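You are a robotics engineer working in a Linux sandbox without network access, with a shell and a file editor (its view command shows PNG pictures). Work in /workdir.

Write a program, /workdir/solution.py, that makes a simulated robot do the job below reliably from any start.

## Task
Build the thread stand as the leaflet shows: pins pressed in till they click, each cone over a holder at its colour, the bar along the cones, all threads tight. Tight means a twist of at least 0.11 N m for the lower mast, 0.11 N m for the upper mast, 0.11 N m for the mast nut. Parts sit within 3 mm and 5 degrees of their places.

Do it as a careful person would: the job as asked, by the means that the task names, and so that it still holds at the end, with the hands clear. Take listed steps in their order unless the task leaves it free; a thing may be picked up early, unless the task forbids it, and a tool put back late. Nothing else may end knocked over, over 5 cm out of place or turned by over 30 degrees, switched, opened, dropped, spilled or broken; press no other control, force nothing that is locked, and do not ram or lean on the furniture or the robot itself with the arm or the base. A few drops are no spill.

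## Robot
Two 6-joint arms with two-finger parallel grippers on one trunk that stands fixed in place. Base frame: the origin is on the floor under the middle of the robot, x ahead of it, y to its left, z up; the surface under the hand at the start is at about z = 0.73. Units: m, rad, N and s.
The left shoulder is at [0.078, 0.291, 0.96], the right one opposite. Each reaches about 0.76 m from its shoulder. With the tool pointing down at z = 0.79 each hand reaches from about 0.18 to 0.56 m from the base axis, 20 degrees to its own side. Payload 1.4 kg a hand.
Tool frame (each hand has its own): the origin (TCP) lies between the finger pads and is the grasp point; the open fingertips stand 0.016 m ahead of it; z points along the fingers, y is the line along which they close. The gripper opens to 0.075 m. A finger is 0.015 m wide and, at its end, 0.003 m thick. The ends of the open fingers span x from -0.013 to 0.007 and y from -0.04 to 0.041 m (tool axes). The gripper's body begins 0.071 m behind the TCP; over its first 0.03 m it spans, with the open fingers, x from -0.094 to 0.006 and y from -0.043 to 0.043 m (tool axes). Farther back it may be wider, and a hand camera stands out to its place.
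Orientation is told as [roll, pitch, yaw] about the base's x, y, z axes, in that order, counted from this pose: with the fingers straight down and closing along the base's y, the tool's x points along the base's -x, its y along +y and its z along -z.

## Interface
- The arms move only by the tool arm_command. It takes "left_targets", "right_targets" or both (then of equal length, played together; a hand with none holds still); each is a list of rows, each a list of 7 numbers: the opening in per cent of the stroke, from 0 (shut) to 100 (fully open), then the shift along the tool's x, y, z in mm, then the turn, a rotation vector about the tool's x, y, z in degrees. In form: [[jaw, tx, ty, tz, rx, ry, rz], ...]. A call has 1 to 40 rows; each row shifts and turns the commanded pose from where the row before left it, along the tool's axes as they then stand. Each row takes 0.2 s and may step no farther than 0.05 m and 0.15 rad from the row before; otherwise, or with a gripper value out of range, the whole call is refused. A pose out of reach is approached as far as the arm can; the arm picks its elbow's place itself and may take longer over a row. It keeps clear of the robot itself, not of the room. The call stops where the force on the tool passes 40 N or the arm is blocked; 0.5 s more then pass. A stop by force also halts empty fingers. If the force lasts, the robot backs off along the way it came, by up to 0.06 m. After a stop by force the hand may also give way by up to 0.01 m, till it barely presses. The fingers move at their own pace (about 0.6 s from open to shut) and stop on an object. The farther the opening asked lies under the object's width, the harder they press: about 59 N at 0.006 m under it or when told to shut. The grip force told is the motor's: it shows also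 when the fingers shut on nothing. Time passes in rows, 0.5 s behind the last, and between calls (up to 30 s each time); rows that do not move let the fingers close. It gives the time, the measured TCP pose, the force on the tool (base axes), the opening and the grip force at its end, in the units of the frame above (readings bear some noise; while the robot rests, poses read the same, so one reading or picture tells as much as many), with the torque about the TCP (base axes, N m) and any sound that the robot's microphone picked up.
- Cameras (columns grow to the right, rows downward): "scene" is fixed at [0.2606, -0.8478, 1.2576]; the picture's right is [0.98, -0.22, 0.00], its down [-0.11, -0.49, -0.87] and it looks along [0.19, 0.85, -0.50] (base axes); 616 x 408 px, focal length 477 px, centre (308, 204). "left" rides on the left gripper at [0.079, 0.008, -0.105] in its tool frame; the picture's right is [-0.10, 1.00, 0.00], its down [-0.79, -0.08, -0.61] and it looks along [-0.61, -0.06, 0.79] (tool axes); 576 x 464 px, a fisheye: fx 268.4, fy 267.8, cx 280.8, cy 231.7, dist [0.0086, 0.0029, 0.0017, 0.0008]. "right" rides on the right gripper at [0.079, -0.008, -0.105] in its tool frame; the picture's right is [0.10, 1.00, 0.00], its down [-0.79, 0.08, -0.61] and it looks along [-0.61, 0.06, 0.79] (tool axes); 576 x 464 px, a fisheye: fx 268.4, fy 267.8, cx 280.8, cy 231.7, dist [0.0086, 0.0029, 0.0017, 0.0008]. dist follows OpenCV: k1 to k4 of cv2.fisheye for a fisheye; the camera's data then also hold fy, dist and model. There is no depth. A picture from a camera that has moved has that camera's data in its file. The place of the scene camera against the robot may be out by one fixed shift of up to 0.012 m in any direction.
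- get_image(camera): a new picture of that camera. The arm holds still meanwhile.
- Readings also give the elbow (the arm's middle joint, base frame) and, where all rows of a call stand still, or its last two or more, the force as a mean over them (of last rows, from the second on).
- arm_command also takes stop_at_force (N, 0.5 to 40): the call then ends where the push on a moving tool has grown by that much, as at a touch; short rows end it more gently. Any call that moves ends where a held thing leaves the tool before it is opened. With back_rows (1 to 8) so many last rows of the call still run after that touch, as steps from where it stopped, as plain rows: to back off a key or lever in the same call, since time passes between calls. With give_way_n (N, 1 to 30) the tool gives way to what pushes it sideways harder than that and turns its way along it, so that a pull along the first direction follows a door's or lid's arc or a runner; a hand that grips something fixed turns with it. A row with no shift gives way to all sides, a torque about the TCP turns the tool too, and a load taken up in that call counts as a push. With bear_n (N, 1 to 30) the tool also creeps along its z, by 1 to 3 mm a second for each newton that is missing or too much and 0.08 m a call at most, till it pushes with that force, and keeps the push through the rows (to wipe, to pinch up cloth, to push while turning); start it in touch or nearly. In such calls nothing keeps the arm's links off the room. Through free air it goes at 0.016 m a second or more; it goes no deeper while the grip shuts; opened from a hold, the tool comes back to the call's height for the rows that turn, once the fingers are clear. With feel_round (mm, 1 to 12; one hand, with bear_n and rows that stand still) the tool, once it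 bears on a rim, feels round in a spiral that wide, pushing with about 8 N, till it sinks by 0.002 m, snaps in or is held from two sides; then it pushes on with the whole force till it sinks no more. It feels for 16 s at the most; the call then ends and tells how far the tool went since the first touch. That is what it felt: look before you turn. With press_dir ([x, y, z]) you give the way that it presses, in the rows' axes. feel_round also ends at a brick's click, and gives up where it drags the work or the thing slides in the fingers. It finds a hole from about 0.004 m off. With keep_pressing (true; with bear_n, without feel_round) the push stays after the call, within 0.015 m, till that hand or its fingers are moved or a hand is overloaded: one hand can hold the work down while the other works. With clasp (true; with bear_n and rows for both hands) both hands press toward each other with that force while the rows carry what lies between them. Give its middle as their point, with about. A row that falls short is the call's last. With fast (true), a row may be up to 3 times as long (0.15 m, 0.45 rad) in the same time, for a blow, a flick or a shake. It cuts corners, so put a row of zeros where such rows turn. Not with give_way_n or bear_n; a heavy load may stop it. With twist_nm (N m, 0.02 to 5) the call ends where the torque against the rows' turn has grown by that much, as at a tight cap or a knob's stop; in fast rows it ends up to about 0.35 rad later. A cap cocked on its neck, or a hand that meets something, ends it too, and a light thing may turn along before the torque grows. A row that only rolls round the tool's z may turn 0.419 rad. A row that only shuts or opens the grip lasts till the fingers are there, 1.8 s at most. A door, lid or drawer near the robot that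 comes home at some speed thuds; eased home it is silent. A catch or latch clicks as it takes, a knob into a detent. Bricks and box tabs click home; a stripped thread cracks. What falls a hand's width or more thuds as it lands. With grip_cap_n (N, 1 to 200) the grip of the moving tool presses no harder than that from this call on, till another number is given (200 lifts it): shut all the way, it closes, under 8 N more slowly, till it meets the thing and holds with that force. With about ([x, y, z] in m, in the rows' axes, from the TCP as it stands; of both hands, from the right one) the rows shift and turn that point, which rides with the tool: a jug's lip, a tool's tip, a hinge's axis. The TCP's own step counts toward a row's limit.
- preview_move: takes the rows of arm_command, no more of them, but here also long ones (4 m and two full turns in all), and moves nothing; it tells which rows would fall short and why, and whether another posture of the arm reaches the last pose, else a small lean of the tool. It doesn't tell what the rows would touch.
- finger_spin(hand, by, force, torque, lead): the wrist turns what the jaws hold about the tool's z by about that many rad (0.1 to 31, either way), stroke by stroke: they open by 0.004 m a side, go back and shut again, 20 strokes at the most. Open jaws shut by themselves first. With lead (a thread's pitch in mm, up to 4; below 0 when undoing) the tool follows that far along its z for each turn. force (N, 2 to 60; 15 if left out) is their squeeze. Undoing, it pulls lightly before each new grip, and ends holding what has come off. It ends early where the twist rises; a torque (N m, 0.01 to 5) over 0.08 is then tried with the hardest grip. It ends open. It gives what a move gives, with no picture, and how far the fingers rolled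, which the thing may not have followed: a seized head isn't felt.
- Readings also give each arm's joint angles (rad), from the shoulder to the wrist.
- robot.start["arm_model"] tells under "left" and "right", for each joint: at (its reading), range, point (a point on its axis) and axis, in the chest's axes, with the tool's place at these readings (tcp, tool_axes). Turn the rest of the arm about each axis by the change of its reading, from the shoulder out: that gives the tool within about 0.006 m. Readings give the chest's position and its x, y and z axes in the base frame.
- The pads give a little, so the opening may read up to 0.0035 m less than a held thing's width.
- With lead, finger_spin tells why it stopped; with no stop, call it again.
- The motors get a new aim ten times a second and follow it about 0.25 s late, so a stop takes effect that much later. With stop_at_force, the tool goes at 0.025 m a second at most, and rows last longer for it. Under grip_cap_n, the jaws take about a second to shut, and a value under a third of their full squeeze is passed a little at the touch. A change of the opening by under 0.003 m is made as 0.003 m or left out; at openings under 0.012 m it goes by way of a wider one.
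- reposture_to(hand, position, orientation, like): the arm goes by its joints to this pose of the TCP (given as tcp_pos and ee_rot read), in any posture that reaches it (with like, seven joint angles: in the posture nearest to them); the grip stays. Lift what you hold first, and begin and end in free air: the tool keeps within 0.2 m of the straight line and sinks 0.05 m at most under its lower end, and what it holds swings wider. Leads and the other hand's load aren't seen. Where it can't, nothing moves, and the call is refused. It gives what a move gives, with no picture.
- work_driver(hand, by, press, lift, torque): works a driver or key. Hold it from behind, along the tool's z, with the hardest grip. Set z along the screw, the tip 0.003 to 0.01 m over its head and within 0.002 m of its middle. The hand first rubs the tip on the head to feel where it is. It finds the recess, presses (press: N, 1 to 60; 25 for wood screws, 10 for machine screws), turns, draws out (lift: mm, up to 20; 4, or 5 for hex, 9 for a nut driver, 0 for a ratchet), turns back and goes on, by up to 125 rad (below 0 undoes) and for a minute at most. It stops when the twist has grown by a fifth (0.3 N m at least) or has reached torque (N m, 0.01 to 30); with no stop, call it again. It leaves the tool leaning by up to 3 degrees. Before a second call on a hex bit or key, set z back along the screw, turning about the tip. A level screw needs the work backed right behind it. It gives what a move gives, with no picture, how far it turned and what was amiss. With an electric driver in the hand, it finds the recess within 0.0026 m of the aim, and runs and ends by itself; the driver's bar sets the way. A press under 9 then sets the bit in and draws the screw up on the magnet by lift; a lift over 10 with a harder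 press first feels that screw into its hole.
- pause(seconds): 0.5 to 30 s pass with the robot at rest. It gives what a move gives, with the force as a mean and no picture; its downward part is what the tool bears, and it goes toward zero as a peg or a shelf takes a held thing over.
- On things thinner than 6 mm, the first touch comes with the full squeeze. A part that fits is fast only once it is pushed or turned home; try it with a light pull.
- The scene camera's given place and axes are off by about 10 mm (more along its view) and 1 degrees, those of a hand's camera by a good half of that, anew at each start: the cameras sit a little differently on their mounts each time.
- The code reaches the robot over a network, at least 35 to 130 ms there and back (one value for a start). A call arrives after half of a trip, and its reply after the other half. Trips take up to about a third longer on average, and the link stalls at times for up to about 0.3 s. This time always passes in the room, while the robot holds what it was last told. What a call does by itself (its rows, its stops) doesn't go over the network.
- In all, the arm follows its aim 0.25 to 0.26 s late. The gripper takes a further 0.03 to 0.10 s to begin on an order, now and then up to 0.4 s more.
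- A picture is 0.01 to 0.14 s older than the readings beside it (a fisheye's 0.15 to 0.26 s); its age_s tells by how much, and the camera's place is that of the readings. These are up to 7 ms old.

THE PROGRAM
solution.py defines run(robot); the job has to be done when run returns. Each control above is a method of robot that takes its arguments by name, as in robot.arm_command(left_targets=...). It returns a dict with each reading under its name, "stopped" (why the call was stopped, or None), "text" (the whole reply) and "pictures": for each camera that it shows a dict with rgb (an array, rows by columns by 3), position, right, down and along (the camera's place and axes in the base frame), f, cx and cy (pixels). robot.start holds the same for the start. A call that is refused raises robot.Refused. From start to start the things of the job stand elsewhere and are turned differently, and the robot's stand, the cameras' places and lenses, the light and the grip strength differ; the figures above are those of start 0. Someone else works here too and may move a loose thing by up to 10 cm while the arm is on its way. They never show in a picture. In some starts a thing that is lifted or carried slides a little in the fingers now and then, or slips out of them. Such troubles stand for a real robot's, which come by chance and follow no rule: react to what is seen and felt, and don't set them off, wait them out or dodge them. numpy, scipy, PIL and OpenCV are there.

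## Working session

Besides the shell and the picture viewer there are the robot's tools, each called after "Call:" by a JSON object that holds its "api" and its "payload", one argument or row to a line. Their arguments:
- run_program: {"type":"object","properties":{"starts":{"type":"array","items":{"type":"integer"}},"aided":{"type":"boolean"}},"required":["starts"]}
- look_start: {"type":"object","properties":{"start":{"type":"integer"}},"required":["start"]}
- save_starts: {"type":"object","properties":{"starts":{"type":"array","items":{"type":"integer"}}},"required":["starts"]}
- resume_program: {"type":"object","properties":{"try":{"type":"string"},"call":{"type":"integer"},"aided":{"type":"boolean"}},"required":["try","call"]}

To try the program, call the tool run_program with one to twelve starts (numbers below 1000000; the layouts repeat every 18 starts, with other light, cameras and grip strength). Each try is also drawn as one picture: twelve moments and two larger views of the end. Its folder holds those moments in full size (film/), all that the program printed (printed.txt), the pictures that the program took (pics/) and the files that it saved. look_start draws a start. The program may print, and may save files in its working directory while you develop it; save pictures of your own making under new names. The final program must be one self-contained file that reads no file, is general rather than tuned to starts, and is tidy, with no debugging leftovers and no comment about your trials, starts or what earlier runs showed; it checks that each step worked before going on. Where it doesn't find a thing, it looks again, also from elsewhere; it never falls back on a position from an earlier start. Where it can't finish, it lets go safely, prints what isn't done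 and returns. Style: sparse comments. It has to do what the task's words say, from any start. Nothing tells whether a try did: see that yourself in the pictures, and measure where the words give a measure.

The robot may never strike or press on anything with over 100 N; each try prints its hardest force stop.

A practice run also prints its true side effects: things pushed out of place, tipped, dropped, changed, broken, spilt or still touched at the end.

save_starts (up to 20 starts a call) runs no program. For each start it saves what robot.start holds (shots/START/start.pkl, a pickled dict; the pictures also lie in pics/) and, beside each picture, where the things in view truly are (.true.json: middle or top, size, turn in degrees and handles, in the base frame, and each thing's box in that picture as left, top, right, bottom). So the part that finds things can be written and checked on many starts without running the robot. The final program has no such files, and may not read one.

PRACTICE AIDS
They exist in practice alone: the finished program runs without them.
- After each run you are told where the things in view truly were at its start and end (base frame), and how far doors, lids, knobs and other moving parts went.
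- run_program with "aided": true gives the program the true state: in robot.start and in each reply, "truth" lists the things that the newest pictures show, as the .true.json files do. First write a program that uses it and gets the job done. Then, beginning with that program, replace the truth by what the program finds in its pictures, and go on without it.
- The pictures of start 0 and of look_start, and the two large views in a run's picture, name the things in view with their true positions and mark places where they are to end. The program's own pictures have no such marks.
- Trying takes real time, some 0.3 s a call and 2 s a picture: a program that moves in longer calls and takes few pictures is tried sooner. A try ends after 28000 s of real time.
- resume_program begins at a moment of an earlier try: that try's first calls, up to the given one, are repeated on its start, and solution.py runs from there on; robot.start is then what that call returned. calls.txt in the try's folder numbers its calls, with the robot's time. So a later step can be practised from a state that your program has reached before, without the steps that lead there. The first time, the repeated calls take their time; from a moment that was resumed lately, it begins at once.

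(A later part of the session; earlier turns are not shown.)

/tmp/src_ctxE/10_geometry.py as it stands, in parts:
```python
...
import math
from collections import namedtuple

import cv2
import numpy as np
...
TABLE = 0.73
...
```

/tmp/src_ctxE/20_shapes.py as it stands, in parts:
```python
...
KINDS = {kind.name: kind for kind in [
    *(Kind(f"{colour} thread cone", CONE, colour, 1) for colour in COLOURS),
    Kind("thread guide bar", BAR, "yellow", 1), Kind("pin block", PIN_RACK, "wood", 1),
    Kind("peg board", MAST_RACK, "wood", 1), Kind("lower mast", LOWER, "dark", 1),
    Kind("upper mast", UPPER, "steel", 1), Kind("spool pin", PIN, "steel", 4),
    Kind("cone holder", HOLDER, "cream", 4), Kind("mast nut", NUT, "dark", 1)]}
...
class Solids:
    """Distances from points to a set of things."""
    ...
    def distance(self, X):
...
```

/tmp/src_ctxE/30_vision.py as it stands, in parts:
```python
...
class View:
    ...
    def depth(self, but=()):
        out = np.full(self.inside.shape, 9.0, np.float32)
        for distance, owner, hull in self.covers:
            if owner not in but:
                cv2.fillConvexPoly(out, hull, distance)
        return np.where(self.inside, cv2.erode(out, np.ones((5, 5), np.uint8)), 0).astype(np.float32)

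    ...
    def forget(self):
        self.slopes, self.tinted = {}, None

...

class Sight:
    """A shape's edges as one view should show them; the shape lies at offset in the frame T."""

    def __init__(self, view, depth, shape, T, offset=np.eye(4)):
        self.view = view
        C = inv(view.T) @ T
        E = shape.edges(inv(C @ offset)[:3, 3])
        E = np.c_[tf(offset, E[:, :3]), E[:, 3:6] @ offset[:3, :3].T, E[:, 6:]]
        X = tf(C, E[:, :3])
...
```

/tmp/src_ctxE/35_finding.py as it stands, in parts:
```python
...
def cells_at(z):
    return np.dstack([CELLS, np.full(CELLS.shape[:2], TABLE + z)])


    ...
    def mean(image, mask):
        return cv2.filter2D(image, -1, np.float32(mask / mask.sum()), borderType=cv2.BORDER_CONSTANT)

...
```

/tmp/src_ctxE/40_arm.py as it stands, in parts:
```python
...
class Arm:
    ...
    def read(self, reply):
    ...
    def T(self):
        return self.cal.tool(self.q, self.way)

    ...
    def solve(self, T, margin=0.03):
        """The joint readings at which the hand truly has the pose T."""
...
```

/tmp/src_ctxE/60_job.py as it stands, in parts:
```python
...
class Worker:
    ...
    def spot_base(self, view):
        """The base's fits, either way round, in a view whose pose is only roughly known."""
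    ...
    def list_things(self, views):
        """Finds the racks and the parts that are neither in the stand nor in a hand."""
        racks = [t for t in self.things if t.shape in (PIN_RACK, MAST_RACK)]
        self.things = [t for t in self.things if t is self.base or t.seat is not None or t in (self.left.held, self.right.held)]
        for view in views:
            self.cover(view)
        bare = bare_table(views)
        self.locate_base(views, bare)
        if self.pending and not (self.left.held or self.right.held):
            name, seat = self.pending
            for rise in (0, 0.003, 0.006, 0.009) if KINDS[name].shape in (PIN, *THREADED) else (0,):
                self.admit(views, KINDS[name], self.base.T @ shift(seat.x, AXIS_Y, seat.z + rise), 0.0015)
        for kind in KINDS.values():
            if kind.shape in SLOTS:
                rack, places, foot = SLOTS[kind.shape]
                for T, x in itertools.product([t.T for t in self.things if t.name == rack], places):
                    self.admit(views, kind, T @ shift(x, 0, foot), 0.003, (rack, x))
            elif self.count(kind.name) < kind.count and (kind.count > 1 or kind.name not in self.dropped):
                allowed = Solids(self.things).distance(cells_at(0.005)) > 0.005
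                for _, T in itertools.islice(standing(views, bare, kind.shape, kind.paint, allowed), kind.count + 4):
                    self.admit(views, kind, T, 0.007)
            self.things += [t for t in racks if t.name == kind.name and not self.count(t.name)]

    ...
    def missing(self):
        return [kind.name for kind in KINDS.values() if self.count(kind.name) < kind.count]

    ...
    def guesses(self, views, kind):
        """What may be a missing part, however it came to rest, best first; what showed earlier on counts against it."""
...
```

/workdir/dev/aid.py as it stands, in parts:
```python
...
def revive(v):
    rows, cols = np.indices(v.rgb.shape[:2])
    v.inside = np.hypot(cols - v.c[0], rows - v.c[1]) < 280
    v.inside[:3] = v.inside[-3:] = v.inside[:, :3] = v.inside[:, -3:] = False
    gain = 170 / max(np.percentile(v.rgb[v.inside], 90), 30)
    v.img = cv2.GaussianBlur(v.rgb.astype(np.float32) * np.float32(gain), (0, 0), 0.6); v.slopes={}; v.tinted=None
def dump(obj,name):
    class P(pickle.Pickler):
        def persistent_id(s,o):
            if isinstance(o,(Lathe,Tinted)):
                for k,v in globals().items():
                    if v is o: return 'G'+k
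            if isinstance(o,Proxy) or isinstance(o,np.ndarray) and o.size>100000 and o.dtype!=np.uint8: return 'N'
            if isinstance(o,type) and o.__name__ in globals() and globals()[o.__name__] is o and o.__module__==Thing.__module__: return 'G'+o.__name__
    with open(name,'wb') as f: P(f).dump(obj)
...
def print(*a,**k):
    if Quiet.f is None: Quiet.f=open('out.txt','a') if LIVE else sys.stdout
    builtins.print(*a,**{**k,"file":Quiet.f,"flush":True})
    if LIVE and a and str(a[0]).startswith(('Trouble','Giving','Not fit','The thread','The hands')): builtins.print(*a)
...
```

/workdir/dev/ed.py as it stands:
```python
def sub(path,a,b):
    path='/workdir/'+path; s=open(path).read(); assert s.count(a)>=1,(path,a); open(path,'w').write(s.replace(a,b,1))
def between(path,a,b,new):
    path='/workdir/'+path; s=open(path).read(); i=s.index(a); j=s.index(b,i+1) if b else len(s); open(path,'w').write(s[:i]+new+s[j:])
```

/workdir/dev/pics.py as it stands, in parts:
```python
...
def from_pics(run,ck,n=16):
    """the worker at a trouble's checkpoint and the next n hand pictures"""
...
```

```bash
cd /workdir; python3 dev/rep.py 048; for s in 159 162; do tail -5 runs/048_start$s/out.txt | cut -c1-300; tail -20 runs/048_start$s/printed.txt; tail -3 runs/048_start$s/calls.txt | cut -c1-300; ls runs/048_start$s; done; dmesg 2>/dev/null | tail -5; free -m
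```

```text
048_start156 pecks {'s0': 3, 's2': 2, 's14': 2, 's15': 2} aside 1 stops s4:3.01 s4:3.05 s5:3.02 s5:3.04 s15:6.07 s15:6.08 press
048_start157 pecks {'s3': 3, 's14': 2} aside 1 stops s4:3.02 s4:3.04 s5:3.02 s5:3.03 s15:6.07 s15:6.08 press
048_start158 pecks {'s3': 3, 's5': 2} aside 3 stops s4:3.01 s4:3.02 s5:3.02 s5:3.03 s15:6.07 s15:6.08 press s3:16 s3:18 s3:21 s3:16 s3:18 s3:21
   low 275:side-pin.34 308:left-pin.14 452:sight-mast.25
    s1 # 237 stopped in row 4 (left hand): the arm was blocked; the commanded pose is now the measured one
    s1 # 238 heard: snap | stopped in row 4 (left hand): the arm was blocked; the commanded pose is now the measured one
    s3 Trouble: the spool pin isn't seen in its place.
    s3 missing ['spool pin']
    s3 missing ['spool pin']
    s5 Trouble: the upper mast isn't where it was.
048_start159 pecks {} aside 3 stops press
048_start160 pecks {'s2': 2, 's3': 4, 's14': 5, 's15': 6} aside 0 stops s4:3.01 s4:3.02 s5:3.01 s5:3.02 s15:6.07 s15:6.08 press
    bearings # 72 stopped in row 6 (left hand): the held thing left the tool; the commanded pose is now the measured one
    bearings Trouble: the thread guide bar slipped out of the fingers.
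    bearings missing ['thread guide bar']
    bearings missing ['thread guide bar']
048_start161 pecks {'s3': 2, 's5': 2, 's14': 2, 's15': 2} aside 5 stops s4:3.02 s4:3.05 s5:3.02 s5:3.03 s15:6.07 s15:6.08 s16:6.09 s16:6.10 press
   low 129:held-nut.18
048_start162 pecks {} aside 1 stops press
048_start163 pecks {'s0': 2, 's3': 2, 's4': 2, 's15': 2} aside 2 stops s4:3.03 s4:3.04 s5:3.02 s5:3.02 s15:6.07 s15:6.08 press
   low 447:left-holder.31 642:sight-nut.03
    s15 Trouble: the mast nut isn't where it was.
    upper mas 0.74 [630. 265. 746.] 5;  #200 slot spool pin ('pin block', -0.066) False 0.62
    spool pin 0.62 [540. 287. 736.] 4;  #200 slot spool pin ('pin block', -0.022) False 0.64
    spool pin 0.64 [535. 330. 736.] 4;  #200 slot spool pin ('pin block', 0.022) False 0.69
    spool pin 0.69 [531. 374. 736.] 5;  #200 slot spool pin ('pin block', 0.066) False 0.69
    spool pin 0.69 [527. 418. 736.] 5;    cone hold 0.70 [418. 292. 730.] 5;    cone hold 0.74 [412. 367. 730.] 5;    cone hold 0.71 [425. 477. 730.] 5;    cone hold 0.79 [ 477. -251.  730.] 5;
198 365.4 s get_image
199 367.5 s arm_command
200 367.6 s get_image
bearings.ck
calls.txt
drawn.ck
film
film.png
lag.pk
log.txt
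o
out.txt
pics
printed.txt
solution.py

MARK drawn t=0 checkpoint drawn call 129 real 181 cpu 31
  #151 misfits [1.98 0.23 0.6  0.77 1.18 2.15 0.81 1.96 0.32 3.3  1.68 0.4  0.63 0.46 0.66 1.11 0.72 0.6  0.85 0.69 0.55 1.2  1.1  1.08 2.81 1.36 0.32 0.7  0.39]
  #169 base found 0.87 [ 0.62 -0.92 -0.51 -0.02 -0.02  0.05]
    brown thr 0.85 [ 512. -418.  730.] 17;    blue thre 0.83 [ 340. -347.  730.] 14;    black thr 0.81 [ 574. -313.  730.] 16;    red threa 0.88 [ 409. -442.  730.] 17;    thread gu 0.87 [303. -81. 730.] 9;
167 291.1 s get_image
168 293.1 s arm_command
169 293.2 s get_image
bearings.ck
calls.txt
drawn.ck
film
film.png
lag.pk
log.txt
o
out.txt
pics
printed.txt
solution.py
               total        used        free      shared  buff/cache   available
Mem:            3987         397        2890          13         942        3589
Swap:              0           0           0
```

```bash
cd /workdir; sed -n 1,60p src/30_vision.py; grep -n "forget\|\.img\|\.rgb\|slope(\|tints()" src/*.py | grep -v "^src/30_vision.py:[0-9]:" | cut -c1-170; cat dev/off.py; cat dev/bench.py | head -40
```

```text
# ---------------------------------------------------------------- seeing

class View:
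    """A hand camera's picture; T is where the camera is held to be."""

    def __init__(self, picture):
        self.rgb = picture["rgb"]
        self.f, self.c = np.array([picture["f"], picture["fy"]]), np.array([picture["cx"], picture["cy"]])
        self.k = picture["dist"]
        axes = np.array([picture["right"], picture["down"], picture["along"]]).T
        self.T = pose(Rot.from_matrix(axes).as_matrix(), picture["position"])
        rows, cols = np.indices(self.rgb.shape[:2])
        self.inside = np.hypot(cols - self.c[0], rows - self.c[1]) < 280
        self.inside[:3] = self.inside[-3:] = self.inside[:, :3] = self.inside[:, -3:] = False
        gain = 170 / max(np.percentile(self.rgb[self.inside], 90), 30)
        self.img = cv2.GaussianBlur(self.rgb.astype(np.float32) * np.float32(gain), (0, 0), 0.6)
        self.covers, self.slopes, self.tinted = [], {}, None

    def pixels(self, X):
        r = np.hypot(X[..., 0], X[..., 1]) + 1e-12
        t = np.arctan2(r, X[..., 2])
        bent = t * (1 + np.polyval(np.r_[self.k[::-1], 0], np.minimum(t * t, 2.0)))
        return X[..., :2] * (bent / r)[..., None] * self.f + self.c

    def project(self, X):
        return self.pixels(tf(inv(self.T), X))

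    def rays(self, uv):
        m = (np.asarray(uv, float) - self.c) / self.f
        bent = t = norm(m, axis=-1, keepdims=True) + 1e-12
        for _ in range(4):
            t = bent / (1 + np.polyval(np.r_[self.k[::-1], 0], t * t))
        return np.concatenate([m / bent * np.sin(t), np.cos(t)], -1) @ self.T[:3, :3].T

    @staticmethod
    def sample(image, uv, how=cv2.INTER_LINEAR):
        grid = uv.astype(np.float32).reshape(-1, uv.shape[-2], 2)
        return cv2.remap(image, grid, None, how).reshape(uv.shape[:-1] + image.shape[2:])

    def cover(self, owner, T, slices):
        """Notes what a thing hides of the picture."""
        for X in slices:
            X = tf(inv(self.T) @ T, X)
            uv = self.pixels(X)
            if X[:, 2].min() > -0.02 and np.ptp(uv, axis=0).max() < 500:
                hull = cv2.convexHull(np.round(uv).astype(np.int32))
                self.covers.append((norm(X.mean(0)) if owner != "hand" else norm(X, axis=1).min(), owner, hull))
        self.covers.sort(key=lambda c: -c[0])

    def depth(self, but=()):
        out = np.full(self.inside.shape, 9.0, np.float32)
        for distance, owner, hull in self.covers:
            if owner not in but:
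                cv2.fillConvexPoly(out, hull, distance)
        return np.where(self.inside, cv2.erode(out, np.ones((5, 5), np.uint8)), 0).astype(np.float32)

    def tints(self):
        """Each pixel's colour against that of the bare table."""
        if self.tinted is None:
            L = np.log(self.img + 4)
src/30_vision.py:12:        rows, cols = np.indices(self.rgb.shape[:2])
src/30_vision.py:15:        gain = 170 / max(np.percentile(self.rgb[self.inside], 90), 30)
src/30_vision.py:16:        self.img = cv2.GaussianBlur(self.rgb.astype(np.float32) * np.float32(gain), (0, 0), 0.6)
src/30_vision.py:60:            L = np.log(self.img + 4)
src/30_vision.py:77:    def forget(self):
src/30_vision.py:80:    def slope(self, blur):
src/30_vision.py:82:            soft = cv2.GaussianBlur(self.img, (0, 0), blur)
src/30_vision.py:117:        gx, gy = (self.view.sample(g, uv) for g in self.view.slope(blur))
src/30_vision.py:127:        P = sum(self.view.sample(self.view.img, self.uv + s[:, None, None] * self.normal + k * self.tangent)
src/30_vision.py:210:    grey = np.percentile([v.img.mean(-1) for v in views], 75, axis=0).astype(np.float32)
src/35_finding.py:27:        tints = view.sample(view.tints(), uv)
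src/35_finding.py:117:    tints = view.tints()
src/35_finding.py:177:                tints = view.sample(view.tints(), uv)
src/35_finding.py:180:        view.forget()
src/60_job.py:139:        view.forget()
src/60_job.py:193:                views[-1].forget()
import glob,sys,time
for p in sorted(glob.glob('/workdir/src/*.py'))+['/workdir/dev/aid.py']: exec(compile(open(p).read(),p,'exec'))
SETS=sorted(glob.glob('/workdir/runs/0*/data.pk'))
def load(path):
    d=undump(path); w=d['w']; w.things=[]; G=w.base.T@inv(d['B0'])
    for v in d["sv"]+d["cv"]: revive(v); v.hands=[h+(None,None) if len(h)==4 else h for h in v.hands]; w.cover(v)
    T=truth_things(d['truth'])
    for t in d['truth']:
        if t['name']=='mast nut': T.append(Thing('mast nut',NUT,flat(*t['centre'][:2])))
    P=np.array([t.p for t in T if t.shape is PIN]); e=P[P[:,1].argmax()]-P[P[:,1].argmin()]
    T.append(Thing('pin rack',PIN_RACK,flat(*P.mean(0)[:2],math.atan2(e[1],e[0]))))
    P=np.array([t.p for t in T if t.shape in(LOWER,UPPER)]); e=P[1]-P[0]
    T.append(Thing('mast rack',MAST_RACK,flat(*P.mean(0)[:2],math.atan2(e[1],e[0]))))
    for t in T: t.T=G@t.T
    d['things']=T; return d
import os; os.environ['OMP_NUM_THREADS']=os.environ['OPENBLAS_NUM_THREADS']='1'
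exec(open('/workdir/dev/pics.py').read()); cv2.setNumThreads(1)
def dev_note(*a): pass
def dev_found(*a): pass
SINGLE={'a':('040_start134','t408',('upper mast',(.568,.152,.788),0)),'b':('039_start143',None,('spool pin',(.74,-.053,.734),90))}
for s in sys.argv[1].split(','):
    if s in SINGLE: run,ck,t=SINGLE[s]; w,views=from_pics(run,ck); truth=[t]
    else: w,views,truth=multi(int(s))
    w.list_things(views)
    for name in w.missing():
        if KINDS[name].shape not in HOLDS or len(sys.argv)>2 and KINDS[name].paint not in sys.argv[2]: continue
        T=[(np.array(c),tilt) for n,c,tilt in truth if n==name and not any(t.name==name and norm(tf(t.T,t.shape.height/2*UP)-c)<.02 for t in w.things)]
        t0=time.time(); G=w.guesses(views,KINDS[name]); groups=[]
        for g in G:
            if all(norm(g.middle-h.middle)>.012+.3*g.shape.size for h in groups): groups.append(g)
        mid=[tf(g.T,g.shape.height/2*UP) for g in groups]
        print(s,name,'%.0fs'%(time.time()-t0),'groups',len(groups),[(int(tilt),next((k for k,m in enumerate(mid) if norm(m-c)<.022),'MISS %s'%c)) for c,tilt in T],flush=True)
        for c,tilt in T:
            g=next((g for g,m in zip(groups,mid) if norm(m-c)<.022),None)
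            if g:
                w.things.append(g)
                for v in views: w.cover(v)
```

```bash
cd /workdir; head -20 src/10_geometry.py; cat > /tmp/p3.py <<'EOF'
import sys,re; sys.path.insert(0,'/workdir/dev')
from ed import *
f='src/30_vision.py'
sub(f,'''        gain = 170 / max(np.percentile(self.rgb[self.inside], 90), 30)
        self.img = cv2.GaussianBlur(self.rgb.astype(np.float32) * np.float32(gain), (0, 0), 0.6)
        self.covers, self.slopes, self.tinted = [], {}, None
''','''        self.gain, self.covers = 170 / max(np.percentile(self.rgb[self.inside], 90), 30), []

    @property
    @lru_cache(6)
    def img(self):
        return cv2.GaussianBlur(self.rgb.astype(np.float32) * np.float32(self.gain), (0, 0), 0.6)
''')
between(f,'''    def tints(self):''','''class Sight:''','''    @lru_cache(18)
    def tints(self):
        """Each pixel's colour against that of the bare table."""
        L = np.log(self.img + 4)
        F = np.dstack([L.mean(-1), L[..., 0] - L[..., 2], L[..., 1] - (L[..., 0] + L[..., 2]) / 2])
        uv = np.moveaxis(np.indices(F.shape[:2], np.float32)[::-1], 0, -1)
        place = (uv - np.float32(self.c)) / 280
        basis = np.dstack([np.ones_like(L[..., 0]), place, (place ** 2).sum(-1)])
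        rays = self.rays(uv[::4, ::4])
        X = self.T[:3, 3] + rays * (self.T[2, 3] - TABLE) / np.maximum(-rays[..., 2:], 1e-3)
        bare = (np.abs(X[..., 0] - 0.5) < 0.17) & (np.abs(X[..., 1]) < 0.46) & (self.depth()[::4, ::4] > 1)
        A, S = basis[::4, ::4][bare], F[::4, ::4][bare]
        model = np.zeros((4, 3))
        model[0] = np.median(S if len(S) > 50 else F[self.inside], 0)
        for width in (3, 2, 1.5, 1) if len(S) > 50 else ():
            w = A / (1 + np.square((S - A @ model) / (0.1, 0.03, 0.02) / width).sum(1, keepdims=True)) ** 2
            model = np.linalg.solve(w.T @ A + np.diag([0, 2, 2, 2]), w.T @ S)
        return F - basis @ np.float32(model)

    @lru_cache(8)
    def slope(self, blur):
        soft = cv2.GaussianBlur(self.img, (0, 0), blur)
        return [cv2.Sobel(soft, cv2.CV_32F, *d, ksize=1) * (0.6 + 0.7 * blur) for d in ((1, 0), (0, 1))]


''')
sub('src/35_finding.py','        view.forget()\n','')
sub('src/60_job.py','        view.forget()\n','')
sub('src/60_job.py','                views[-1].forget()\n','')
sub('src/60_job.py','''                allowed = Solids(self.things).distance(cells_at(0.005)) > 0.005
''','''                allowed = np.array(list(map(Solids(self.things).distance, cells_at(0.005)))) > 0.005
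''')
sub('src/10_geometry.py','from collections import namedtuple\n','from collections import namedtuple\nfrom functools import lru_cache\n')
between('dev/aid.py','''    gain = 170 / max(np.percentile(v.rgb''','def dump(','''    v.gain = 170 / max(np.percentile(v.rgb[v.inside], 90), 30)
    for k in ('img','slopes','tinted'): v.__dict__.pop(k,None)
''')
EOF
python3 /tmp/p3.py; cat dev/pics.py | head -40; cat > dev/t42.py <<'EOF'
import os,resource; os.environ['OMP_NUM_THREADS']=os.environ['OPENBLAS_NUM_THREADS']='1'
exec(open('/workdir/dev/pics.py').read()); cv2.setNumThreads(1)
def mem(tag): builtins.print(tag,resource.getrusage(0).ru_maxrss//1024,'MB %.0fs'%time.process_time())
def dev_note(*a): pass
def dev_found(*a): pass
mem('start')
w,views=from_pics('039_start143',None); mem('loaded %d'%len(views))
w.list_things(views); mem('listed %s'%w.missing())
w.guesses(views,KINDS['spool pin']); mem('pin')
w.guesses(views,KINDS['thread guide bar']); mem('bar')
w.guesses(views,KINDS['red thread cone']); mem('cone')
list(w.spot_base(views[0])); mem('base')
EOF
python3 dev/t42.py
```

```text
"""Builds the thread stand: pins, masts, holders, cones, guide bar and nut."""
import contextlib
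import itertools
import math
from collections import namedtuple

import cv2
import numpy as np
from numpy.linalg import norm
from scipy.linalg import block_diag
from scipy.sparse.csgraph import dijkstra
from scipy.spatial.transform import Rotation as Rot

TABLE = 0.73
DOWN = np.diag([-1.0, 1.0, -1.0])
UP = np.array([0.0, 0.0, 1.0])
LEVEL = np.array([1.0, 1.0, 0.0])
DEG = math.pi / 180


exec(open('/workdir/dev/off.py').read())
import json,os
class R0: start={}; Refused=KeyError
def from_pics(run,ck,n=16):
    """the worker at a trouble's checkpoint and the next n hand pictures"""
    d=glob.glob(f'/workdir/runs/{run}')[0]; w=restore(R0,f'{d}/{ck}.ck',Builder)
    ts=sorted(int(os.path.basename(p)[1:-3]) for p in glob.glob(d+'/t*.ck')); files=sorted(glob.glob(d+'/pics/*.png'),key=lambda p:int(os.path.basename(p).split('_')[0]))
    sc=[i for i,p in enumerate(files) if 'scene' in p]; k=sc[len(sc)-len(ts)+ts.index(int(ck[1:]))]; views=[]
    for p in files[k+1:k+1+n]:
        j=json.load(open(p[:-3]+'json')); j['rgb']=cv2.imread(p)[...,::-1].copy(); v=View(j); a=w.left if 'left' in p else w.right
        v.arm,v.q,v.way=a,a.kin.ik(v.T@inv(a.cal.nominal)),0.; v.hands=[(a,v.q,0.,.075,None,None)]; views.append(v)
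    return w,views
def load_view(w,p):
    j=json.load(open(p[:-3]+'json')); j['rgb']=cv2.imread(p)[...,::-1].copy(); v=View(j); a=w.left if 'left' in p else w.right
    v.arm,v.q,v.way=a,a.kin.ik(v.T@inv(a.cal.nominal)),0.; v.hands=[(a,v.q,0.,.075,None,None)]; return v
def multi(s):
    d=f'/workdir/runs/038_start{s}'; Thing.fallen=False; Thing.under=[]; Worker.earlier=[]; Base.size=.2
    w0=restore(R0,d+'/drawn.ck',Builder); n=sum('get_image' in l and int(l[1:].split()[0])<=w0.robot.n for l in open(d+'/log.txt') if l[0]=='#')
    files=[p for p in sorted(glob.glob(d+'/pics/*.png'),key=lambda p:int(os.path.basename(p).split('_')[0])) if not os.path.basename(p).startswith('000')]
    early=[load_view(w0,p) for p in files[n-8:n]]
    for v in early: w0.cover(v)
    D=undump(d+'/drops.pk'); w=D['w']; views=D['views'][:16]
    for v in views: revive(v)
    b=[t for t in D['last'] if 'base' in t['name']][0]; G=w.base.T@inv(flat(*b['centre'][:2],b['yaw']*DEG))
    truth=list(D['last'])+[t for t in D['truth'] if 'nut' in t['name']][-1:]
    w.robot=type('R',(),dict(n=0,known={})); w.dropped=set(); w.earlier=early
    return w,views,[(t['name'],tf(G,t['centre']),t['tilt']) for t in truth]
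start 88 MB 1sTraceback (most recent call last):
  File "/workdir/dev/t42.py", line 7, in <module>
    w,views=from_pics('039_start143',None); mem('loaded %d'%len(views))
            ~~~~~~~~~^^^^^^^^^^^^^^^^^^^^^
  File "<string>", line 6, in from_pics
  File "/workdir/dev/aid.py", line 68, in restore
    d,n=U(open(path,'rb')).load(); w=cls.__new__(cls); w.__dict__.update(d); w.robot=Proxy(robot,n)
          ~~~~^^^^^^^^^^^
FileNotFoundError: [Errno 2] No such file or directory: '/workdir/runs/039_start143/None.ck'
```

```bash
cd /workdir; sed -i "s/from_pics('039_start143',None)/from_pics('044_start155','t229')/" dev/t42.py; ls runs/044_start155/*.ck | tr '\n' ' '; sed -i "s/t229/$(ls runs/044_start155/t*.ck | head -1 | xargs basename | sed 's/.ck//')/" dev/t42.py; python3 dev/t42.py
```

```text
runs/044_start155/bearings.ck runs/044_start155/drawn.ck runs/044_start155/s0.ck runs/044_start155/s1.ck runs/044_start155/s2.ck runs/044_start155/s3.ck runs/044_start155/t232.ck runs/044_start155/t399.ck runs/044_start155/t485.ck runs/044_start155/t570.ck runs/044_start155/t644.ck runs/044_start155/t731.ck runs/044_start155/t793.ck start 88 MB 0s
loaded 16 128 MB 1s
listed ['spool pin'] 298 MB 11s
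pin 359 MB 28s
bar 405 MB 41s
cone 405 MB 51s
base 405 MB 52s
```

```bash
cd /workdir; awk '/MARK s0/,/MARK s4/' runs/048_start158/out.txt | grep -v "slot\|guess\|^$" | cut -c1-200 | head -90
```

```text
MARK s0 spool pin t=0 checkpoint s0 call 194 real 285 cpu 50
  #194 plan 1.57 ('right', 'spool pin', 0.86, 0.7907043306544252)
  #196 sight spool pin [-0.66  2.58 -0.67  0.06  0.04  0.01] score 0.67 n 58 share 0.83 ([0.507, 0.166], 0.736, 9.0, 0)
  #201 gripped 6.70 58.20 [-0.28 -0.53  0.15  0.15 -0.32  0.22]
  #204 held -4.6 -26.6 spool pin [-0.01 -0.08 -0.02  0.01  0.01  0.  ] score 0.84 n 37 share 0.57 ([0.481, -0.226], 0.774, -28.0, 1)
  #204 sight cone stand base [-0.47 -2.77 -0.17 -0.06 -0.08 -0.01] score 0.87 n 215 share 0.68 ([0.462, -0.082], 0.73, -86.0, 0)
  #212 peck 0 [0. 0.] [-1.58  0.1 ] -3.78 1.50
  #213 press 9 [-3.32  0.14 13.37] [1.6 1.3 7.2]
  #214 press 12 [-4.77 -0.25  8.27] [2.4 0.1 7.7]
  #215 press 14 [-5.62 -0.27  2.47] [ 1.8  0.6 12.2]
  #218 left [ 0.2  -0.13 -0.03 -0.01  0.05 -0.02] spool pin [-1.3  -3.08  0.45 -0.09 -0.08  0.11] score 0.76 n 60 share 0.86 ([0.477, -0.227], 0.737, -28.0, 0)
MARK s1 spool pin t=0 checkpoint s1 call 218 real 429 cpu 67
  #218 plan 1.63 ('left', 'spool pin', 0.74, -0.030166704395526565)
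  #221 sight spool pin [-1.37  2.12 -0.35  0.04 -0.   -0.02] score 0.64 n 58 share 0.83 ([0.487, 0.293], 0.736, 7.0, 0)
  #224 gripped 6.70 57.80 [-0.55 -0.66 -0.43 -0.04 -0.04  0.15]
  #227 held -4.7 -7.0 spool pin [-0.05  0.09 -0.02  0.01  0.02 -0.  ] score 0.80 n 35 share 0.53 ([0.476, -0.145], 0.776, -39.0, 0)
  #227 sight cone stand base [-1.39 -1.01 -1.39 -0.13 -0.07 -0.03] score 0.83 n 189 share 0.70 ([0.462, -0.082], 0.73, -86.0, 0)
  #235 peck 0 [0. 0.] [ 0.41 -0.12] -3.86 2.50
  #236 press 9 [-0.69  1.01  9.13] [-5.1  6.4  7.8]
# 237 stopped in row 4 (left hand): the arm was blocked; the commanded pose is now the measured one
  #237 press 12 [ 1.01 -1.2  10.56] [ 0.7 -0.3  2.3]
# 238 heard: snap | stopped in row 4 (left hand): the arm was blocked; the commanded pose is now the measured one
  #238 press 14 [ 1.28 -1.41  6.56] [ 1.1 -0.7  1.8]
  #241 left [-0.05  0.62  0.03  0.04  0.03 -0.01] spool pin [-0.74 -0.57 -0.49 -0.05  0.01  0.02] score 0.75 n 56 share 0.80 ([0.472, -0.147], 0.737, -39.0, 0)
MARK s2 spool pin t=0 checkpoint s2 call 241 real 454 cpu 68
  #241 plan 1.82 ('left', 'spool pin', 0.35, -0.12924218421573813)
  #244 sight spool pin [-1.59  2.49 -0.16  0.04  0.01 -0.02] score 0.63 n 58 share 0.84 ([0.491, 0.25], 0.736, 8.0, 0)
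  #247 gripped 6.70 57.50 [-1.13 -0.58 -0.78  0.11 -0.5  -0.25]
  #250 held 1.4 -3.4 spool pin [-0.49  0.09 -0.37  0.05  0.16 -0.  ] score 0.84 n 35 share 0.50 ([0.461, -0.019], 0.775, -24.0, 0)
  #250 sight cone stand base [-1.33 -0.79 -0.55 -0.12 -0.05 -0.1 ] score 0.79 n 343 share 0.82 ([0.462, -0.082], 0.73, -86.0, 0)
  #258 peck 0 [0. 0.] [ 1.19 -0.08] -3.97 2.90
  #259 press 9 [ 0.36 -0.08 10.59] [ 0.9 -1.4  6.8]
  #260 press 12 [0.18 0.09 8.87] [-1.2  1.9 10.5]
  #261 press 14 [0.08 0.51 4.42] [-4.6  4.3 12.3]
  #264 left [0.66 0.59 0.04 0.03 0.04 0.  ] spool pin [-0.41  0.1  -0.19 -0.03 -0.09 -0.01] score 0.79 n 62 share 0.90 ([0.464, -0.017], 0.737, -24.0, 0)
MARK s3 spool pin t=0 checkpoint s3 call 264 real 479 cpu 69
  #264 plan 1.82 ('left', 'spool pin', 0.35, -0.222721705219943)
  #266 sight spool pin [-3.38 -0.05  0.29 -0.01  0.05 -0.03] score 0.67 n 59 share 0.84 ([0.495, 0.206], 0.736, 8.0, 0)
  #269 gripped 6.50 58.00 [-0.6   0.7  -1.08  0.07  0.17 -0.09]
  #272 held 8.5 -7.5 spool pin [-0.12 -0.16  0.12 -0.01  0.05  0.  ] score 0.66 n 33 share 0.47 ([0.451, 0.065], 0.772, -10.0, 0)
  #275 side spool pin [-1.29 -0.03 -8.05 -0.    0.63  0.03] score 0.34 n 35 share 0.50 ([0.451, 0.065], 0.772, -10.0, 0)
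  #275 again spool pin [-0.66 -0.18 -7.14 -0.02  0.58  0.  ] score 0.84 n 37 share 0.53 ([0.451, 0.065], 0.772, -10.0, 0)
  #275 sight cone stand base [-1.19 -0.61 -0.43 -0.1   0.01 -0.12] score 0.79 n 424 share 0.94 ([0.462, -0.082], 0.73, -86.0, 0)
  #281 peck 0 [0. 0.] [-2.35 -0.18] -7.08 2.30
  #282 press 9 [-1.55  0.75 10.92] [ 3.2 -1.6 10. ]
  #283 press 12 [-1.1   1.05 10.62] [-0.4 -0.4 12.3]
  #284 press 14 [-1.23  0.94 10.35] [-0.3  1.1 15. ]
  #285 press 16 [-1.34  1.   10.14] [-1.6  1.1 15.6]
  #286 press 18 [-1.36  1.02  9.94] [-1.6  0.8 17.3]
  #287 press 21 [ 2.65 -1.42  8.62] [-1.7  1.4 19. ]
  #289 held 4.6 -28.2 spool pin [-0.11 -0.03 -0.07  0.01  0.03  0.  ] score 0.59 n 35 share 0.50 ([0.447, 0.069], 0.771, -8.0, 20)
  #292 side spool pin [-23.73   0.26   6.29   0.04  22.87   0.02] score 0.36 n 34 share 0.49 ([0.448, 0.069], 0.771, -8.0, 20)
  #292 again spool pin [-24.27   0.14   4.73   0.02  22.9    0.  ] score 0.65 n 37 share 0.56 ([0.448, 0.069], 0.771, -8.0, 20)
  #292 sight cone stand base [-1.36 -0.54 -0.01 -0.08 -0.07 -0.05] score 0.76 n 431 share 0.95 ([0.462, -0.082], 0.73, -86.0, 0)
  #299 peck 1 [0.5 0. ] [-1.95  0.32] -3.91 0.60
  #300 press 9 [-20.44  13.28  -7.65] [ 0.3 -0.9  1.6]
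  #301 press 12 [-20.42  12.87 -23.22] [ 1.2 -1.4  6.7]
  #302 press 14 [ -3.49   4.2  -35.45] [-1.   0.7  8.4]
  #303 press 16 [-12.7    9.41 -56.81] [-3.2  1.4  8.8]
  #304 press 18 [-12.39   9.82 -57.51] [-1.2  0.8 18.8]
  #305 press 21 [-13.12  10.27 -57.93] [-4.8  1.3 21.7]
  #308 left [ 0.08 -0.39 -0.01  0.    0.   -0.  ] spool pin [-1.58 -0.32 -0.15 -0.08 -0.06  0.05] score 0.14 n 62 share 0.89 ([0.43, 0.081], 0.748, 60.0, 90)
Trouble: the spool pin isn't seen in its place.
   at mount:2530 < persist:2622 # 308
   truth [('spool pin', [0.43, 0.081, 0.753], 90)]
checkpoint t309 call 309 real 531 cpu 73
  #327 base found 0.85 [-1.62  0.43 -0.75  0.01  0.01  0.04]
    cone hold 0.73 [392. 260. 730.] 9;    cone hold 0.71 [377. 161. 730.] 8;    cone hold 0.71 [397. 383. 730.] 11;    cone hold 0.72 [597. 148. 730.] 11;    mast nut 0.71 [ 655. -224.  730.] 13;  #32
  #343 base found 0.87 [-0.49 -0.54 -0.22 -0.01  0.04 -0.05]
    cone hold 0.68 [392. 261. 730.] 9;    cone hold 0.74 [377. 160. 730.] 8;    cone hold 0.68 [397. 383. 730.] 11;    cone hold 0.71 [597. 148. 730.] 10;    mast nut 0.75 [ 652. -225.  730.] 15;  #34
  #348 close spool pin 0.54 16.45 [433.55  70.85 750.  ] [-0.86  0.51 -0.  ]
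  #348 close spool pin 0.48 12.37 [432.63  70.01 751.04] [ 0.88 -0.48 -0.02]
  #348 close spool pin 0.38 5.23 [431.5   73.03 751.83] [ 0.86 -0.51 -0.  ]
  #348 close spool pin 0.39 6.27 [432.09  75.   754.92] [-0.85  0.52  0.  ]
  #348 close spool pin 0.55 17.04 [432.86  71.32 750.03] [-0.86  0.51 -0.  ]
  #348 close spool pin [ 2.01 -1.29  4.73 -1.02 -0.   -0.  ] score 0.50 n 70 share 1.00 ([0.43, 0.081], 0.748, 60.0, 90)
  #348 close spool pin [ 2.32 -1.2   5.06 -1.01 -0.01 -0.  ] score 0.61 n 70 share 1.00 ([0.43, 0.081], 0.748, 60.0, 90)
  #348 rescue spool pin 1.32 ('left', -1.3353999644479582, array([14.93,  0.  , 11.93]), np.float64(0.0278), array([ 0.,  1., -0.]))
  #350 sight spool pin [-0.    0.2   0.27  1.23 -0.01 -0.  ] score 0.58 n 66 share 1.00 ([0.43, 0.081], 0.748, 60.0, 90)
  #353 gripped 6.50 58.30 [-0.4   0.51  0.09  0.09  0.39 -0.15]
  #354 passes 0.57 [(0.35, array([0.45, 0.07, 0.88]))]
  #357 passed spool pin [ 0.24  0.16  0.85  0.92  0.69 -0.06] score 0.64 n 61 share 0.87 ([0.416, 0.062], 0.865, -100.0, 106)
  #361 gripped 6.50 58.00 [-0.27  0.04  1.06  0.47 -0.33 -0.09]
  #366 held -1.5 -7.0 spool pin [-0.06  0.3   0.01  0.04  0.02 -0.  ] score 0.55 n 30 share 0.43 ([0.456, 0.065], 0.782, 149.0, 179)
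  #369 side spool pin [-0.82 -0.87  4.2  -0.12  0.33 -0.03] score 0.91 n 25 share 0.36 ([0.457, 0.065], 0.782, 149.0, 179)
  #369 again spool pin [-0.59  0.22  3.54  0.03  0.38 -0.  ] score 0.75 n 27 share 0.39 ([0.457, 0.065], 0.782, 149.0, 179)
  #369 sight cone stand base [ 0.71 -1.75 -0.52 -0.14  0.13 -0.11] score 0.86 n 161 share 0.86 ([0.462, -0.082], 0.73, -86.0, 0)
  #377 peck 0 [0. 0.] [ 0.45 -0.51] -3.77 2.30
  #378 press 9 [-0.52 -0.41 10.3 ] [-2.  -0.3  6.6]
  #379 press 12 [-0.82 -0.76  3.94] [ 1.6  1.6 10.6]
```

```bash
cd /workdir; ls runs/048_start158/o | tr '\n' ' ' | cut -c1-900; python3 - <<'EOF'
import cv2,numpy as np
d='runs/048_start158/o/'
ims=[]
for n,(cx,cy) in (('250_held',(560,440)),('272_held',(560,440)),('275_again',(560,440))):
    im=cv2.imread(d+n+'.jpg'); ims.append(cv2.resize(im[cy-130:cy+130,cx-110:cx+110],None,fx=2,fy=2,interpolation=cv2.INTER_CUBIC))
im=cv2.imread(d+'275_side.jpg'); g=(im[...,1].astype(int)-im[...,0]>90)&(im[...,1].astype(int)-im[...,2]>90); cy,cx=[int(v.mean()) for v in np.nonzero(g)]
ims.append(cv2.resize(im[cy-130:cy+130,cx-110:cx+110],None,fx=2,fy=2,interpolation=cv2.INTER_CUBIC))
cv2.imwrite('/tmp/a.png',np.hstack(ims))
EOF
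```

```text
066_sight.jpg 079_held.jpg 084_sight.jpg 087_sight.jpg 095_held.jpg 100_sight.jpg 102_sight.jpg 109_held.jpg 114_sight.jpg 117_sight.jpg 138_sight.jpg 180_sight.jpg 189_held.jpg 194_sight.jpg 196_sight.jpg 204_held.jpg 204_sight.jpg 218_left.jpg 221_sight.jpg 227_held.jpg 227_sight.jpg 241_left.jpg 244_sight.jpg 250_held.jpg 250_sight.jpg 264_left.jpg 266_sight.jpg 272_held.jpg 275_again.jpg 275_side.jpg 275_sight.jpg 289_held.jpg 292_again.jpg 292_side.jpg 292_sight.jpg 308_left.jpg 348_close.jpg 350_sight.jpg 357_passed.jpg 366_held.jpg 369_again.jpg 369_side.jpg 369_sight.jpg 382_left.jpg 385_sight.jpg 391_held.jpg 391_sight.jpg 449_left.jpg 452_sight.jpg 473_sight.jpg 480_held.jpg 483_again.jpg 483_side.jpg 483_sight.jpg 548_left.jpg 552_sight.jpg 562_held.jpg 562_sight.jpg 572_left.jpg 574_sight.jpg 583_held.jpg 583_sight.jpg 597_left.jpg 600_sight.jpg 607_held.jpg 607_sight.jpg 622Traceback (most recent call last):
  File "<stdin>", line 7, in <module>
cv2.error: OpenCV(4.12.0) /io/opencv/modules/imgproc/src/resize.cpp:4208: error: (-215:Assertion failed) !ssize.empty() in function 'resize'
```

View /tmp/a.png

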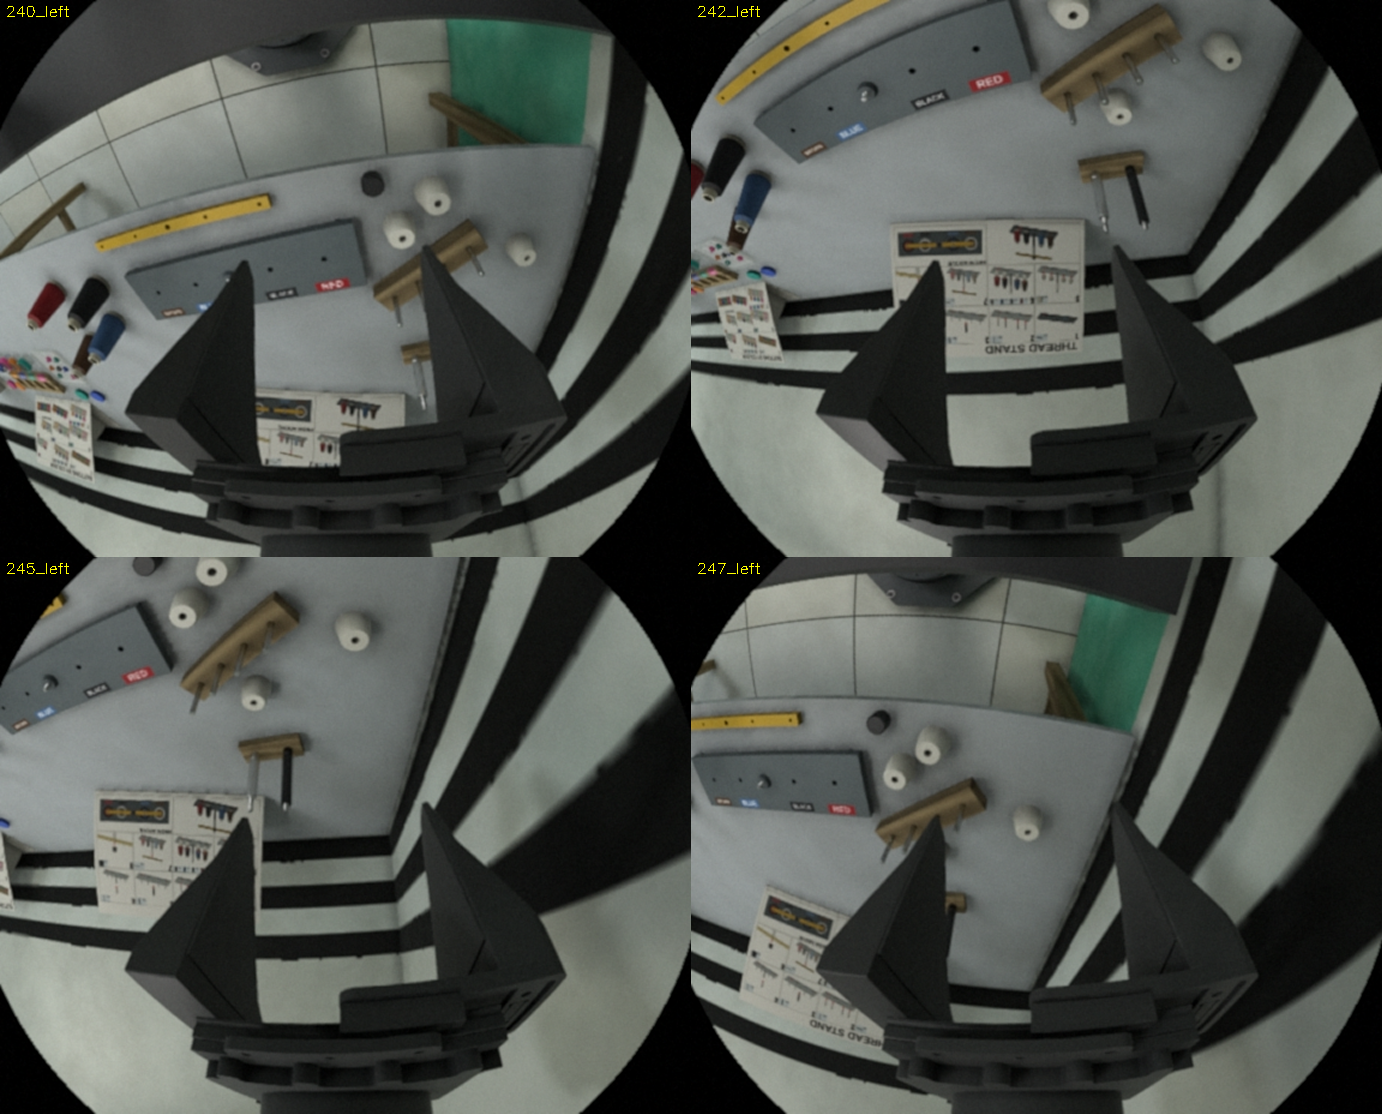

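```bash
cd /workdir; cat > dev/crop.py <<'EOF'
"""crop.py RUN half names...: overlays cropped round their green dots -> /tmp/a.png"""
import cv2,numpy as np,sys,glob
d=glob.glob('/workdir/runs/'+sys.argv[1]+'*')[0]+'/o/'; h=int(sys.argv[2]); ims=[]
for n in sys.argv[3:]:
    im=cv2.copyMakeBorder(cv2.imread(d+n+'.jpg'),h,h,h,h,0); I=im.astype(int)
    g=(I[...,1]-I[...,0]>90)&(I[...,1]-I[...,2]>90); cy,cx=[int(np.median(v)) for v in np.nonzero(g)]
    c=cv2.resize(im[cy-h:cy+h,cx-h:cx+h],(380,380),interpolation=cv2.INTER_CUBIC); cv2.putText(c,n,(5,16),0,.5,(0,255,255),1); ims.append(c)
while len(ims)>4 and len(ims)%4: ims.append(ims[0]*0)
cv2.imwrite('/tmp/a.png',np.vstack([np.hstack(ims[i:i+4]) for i in range(0,len(ims),4)]))
EOF
python3 dev/crop.py 048_start158 130 250_held 272_held 275_again 275_side
```

```text
(no output)
```

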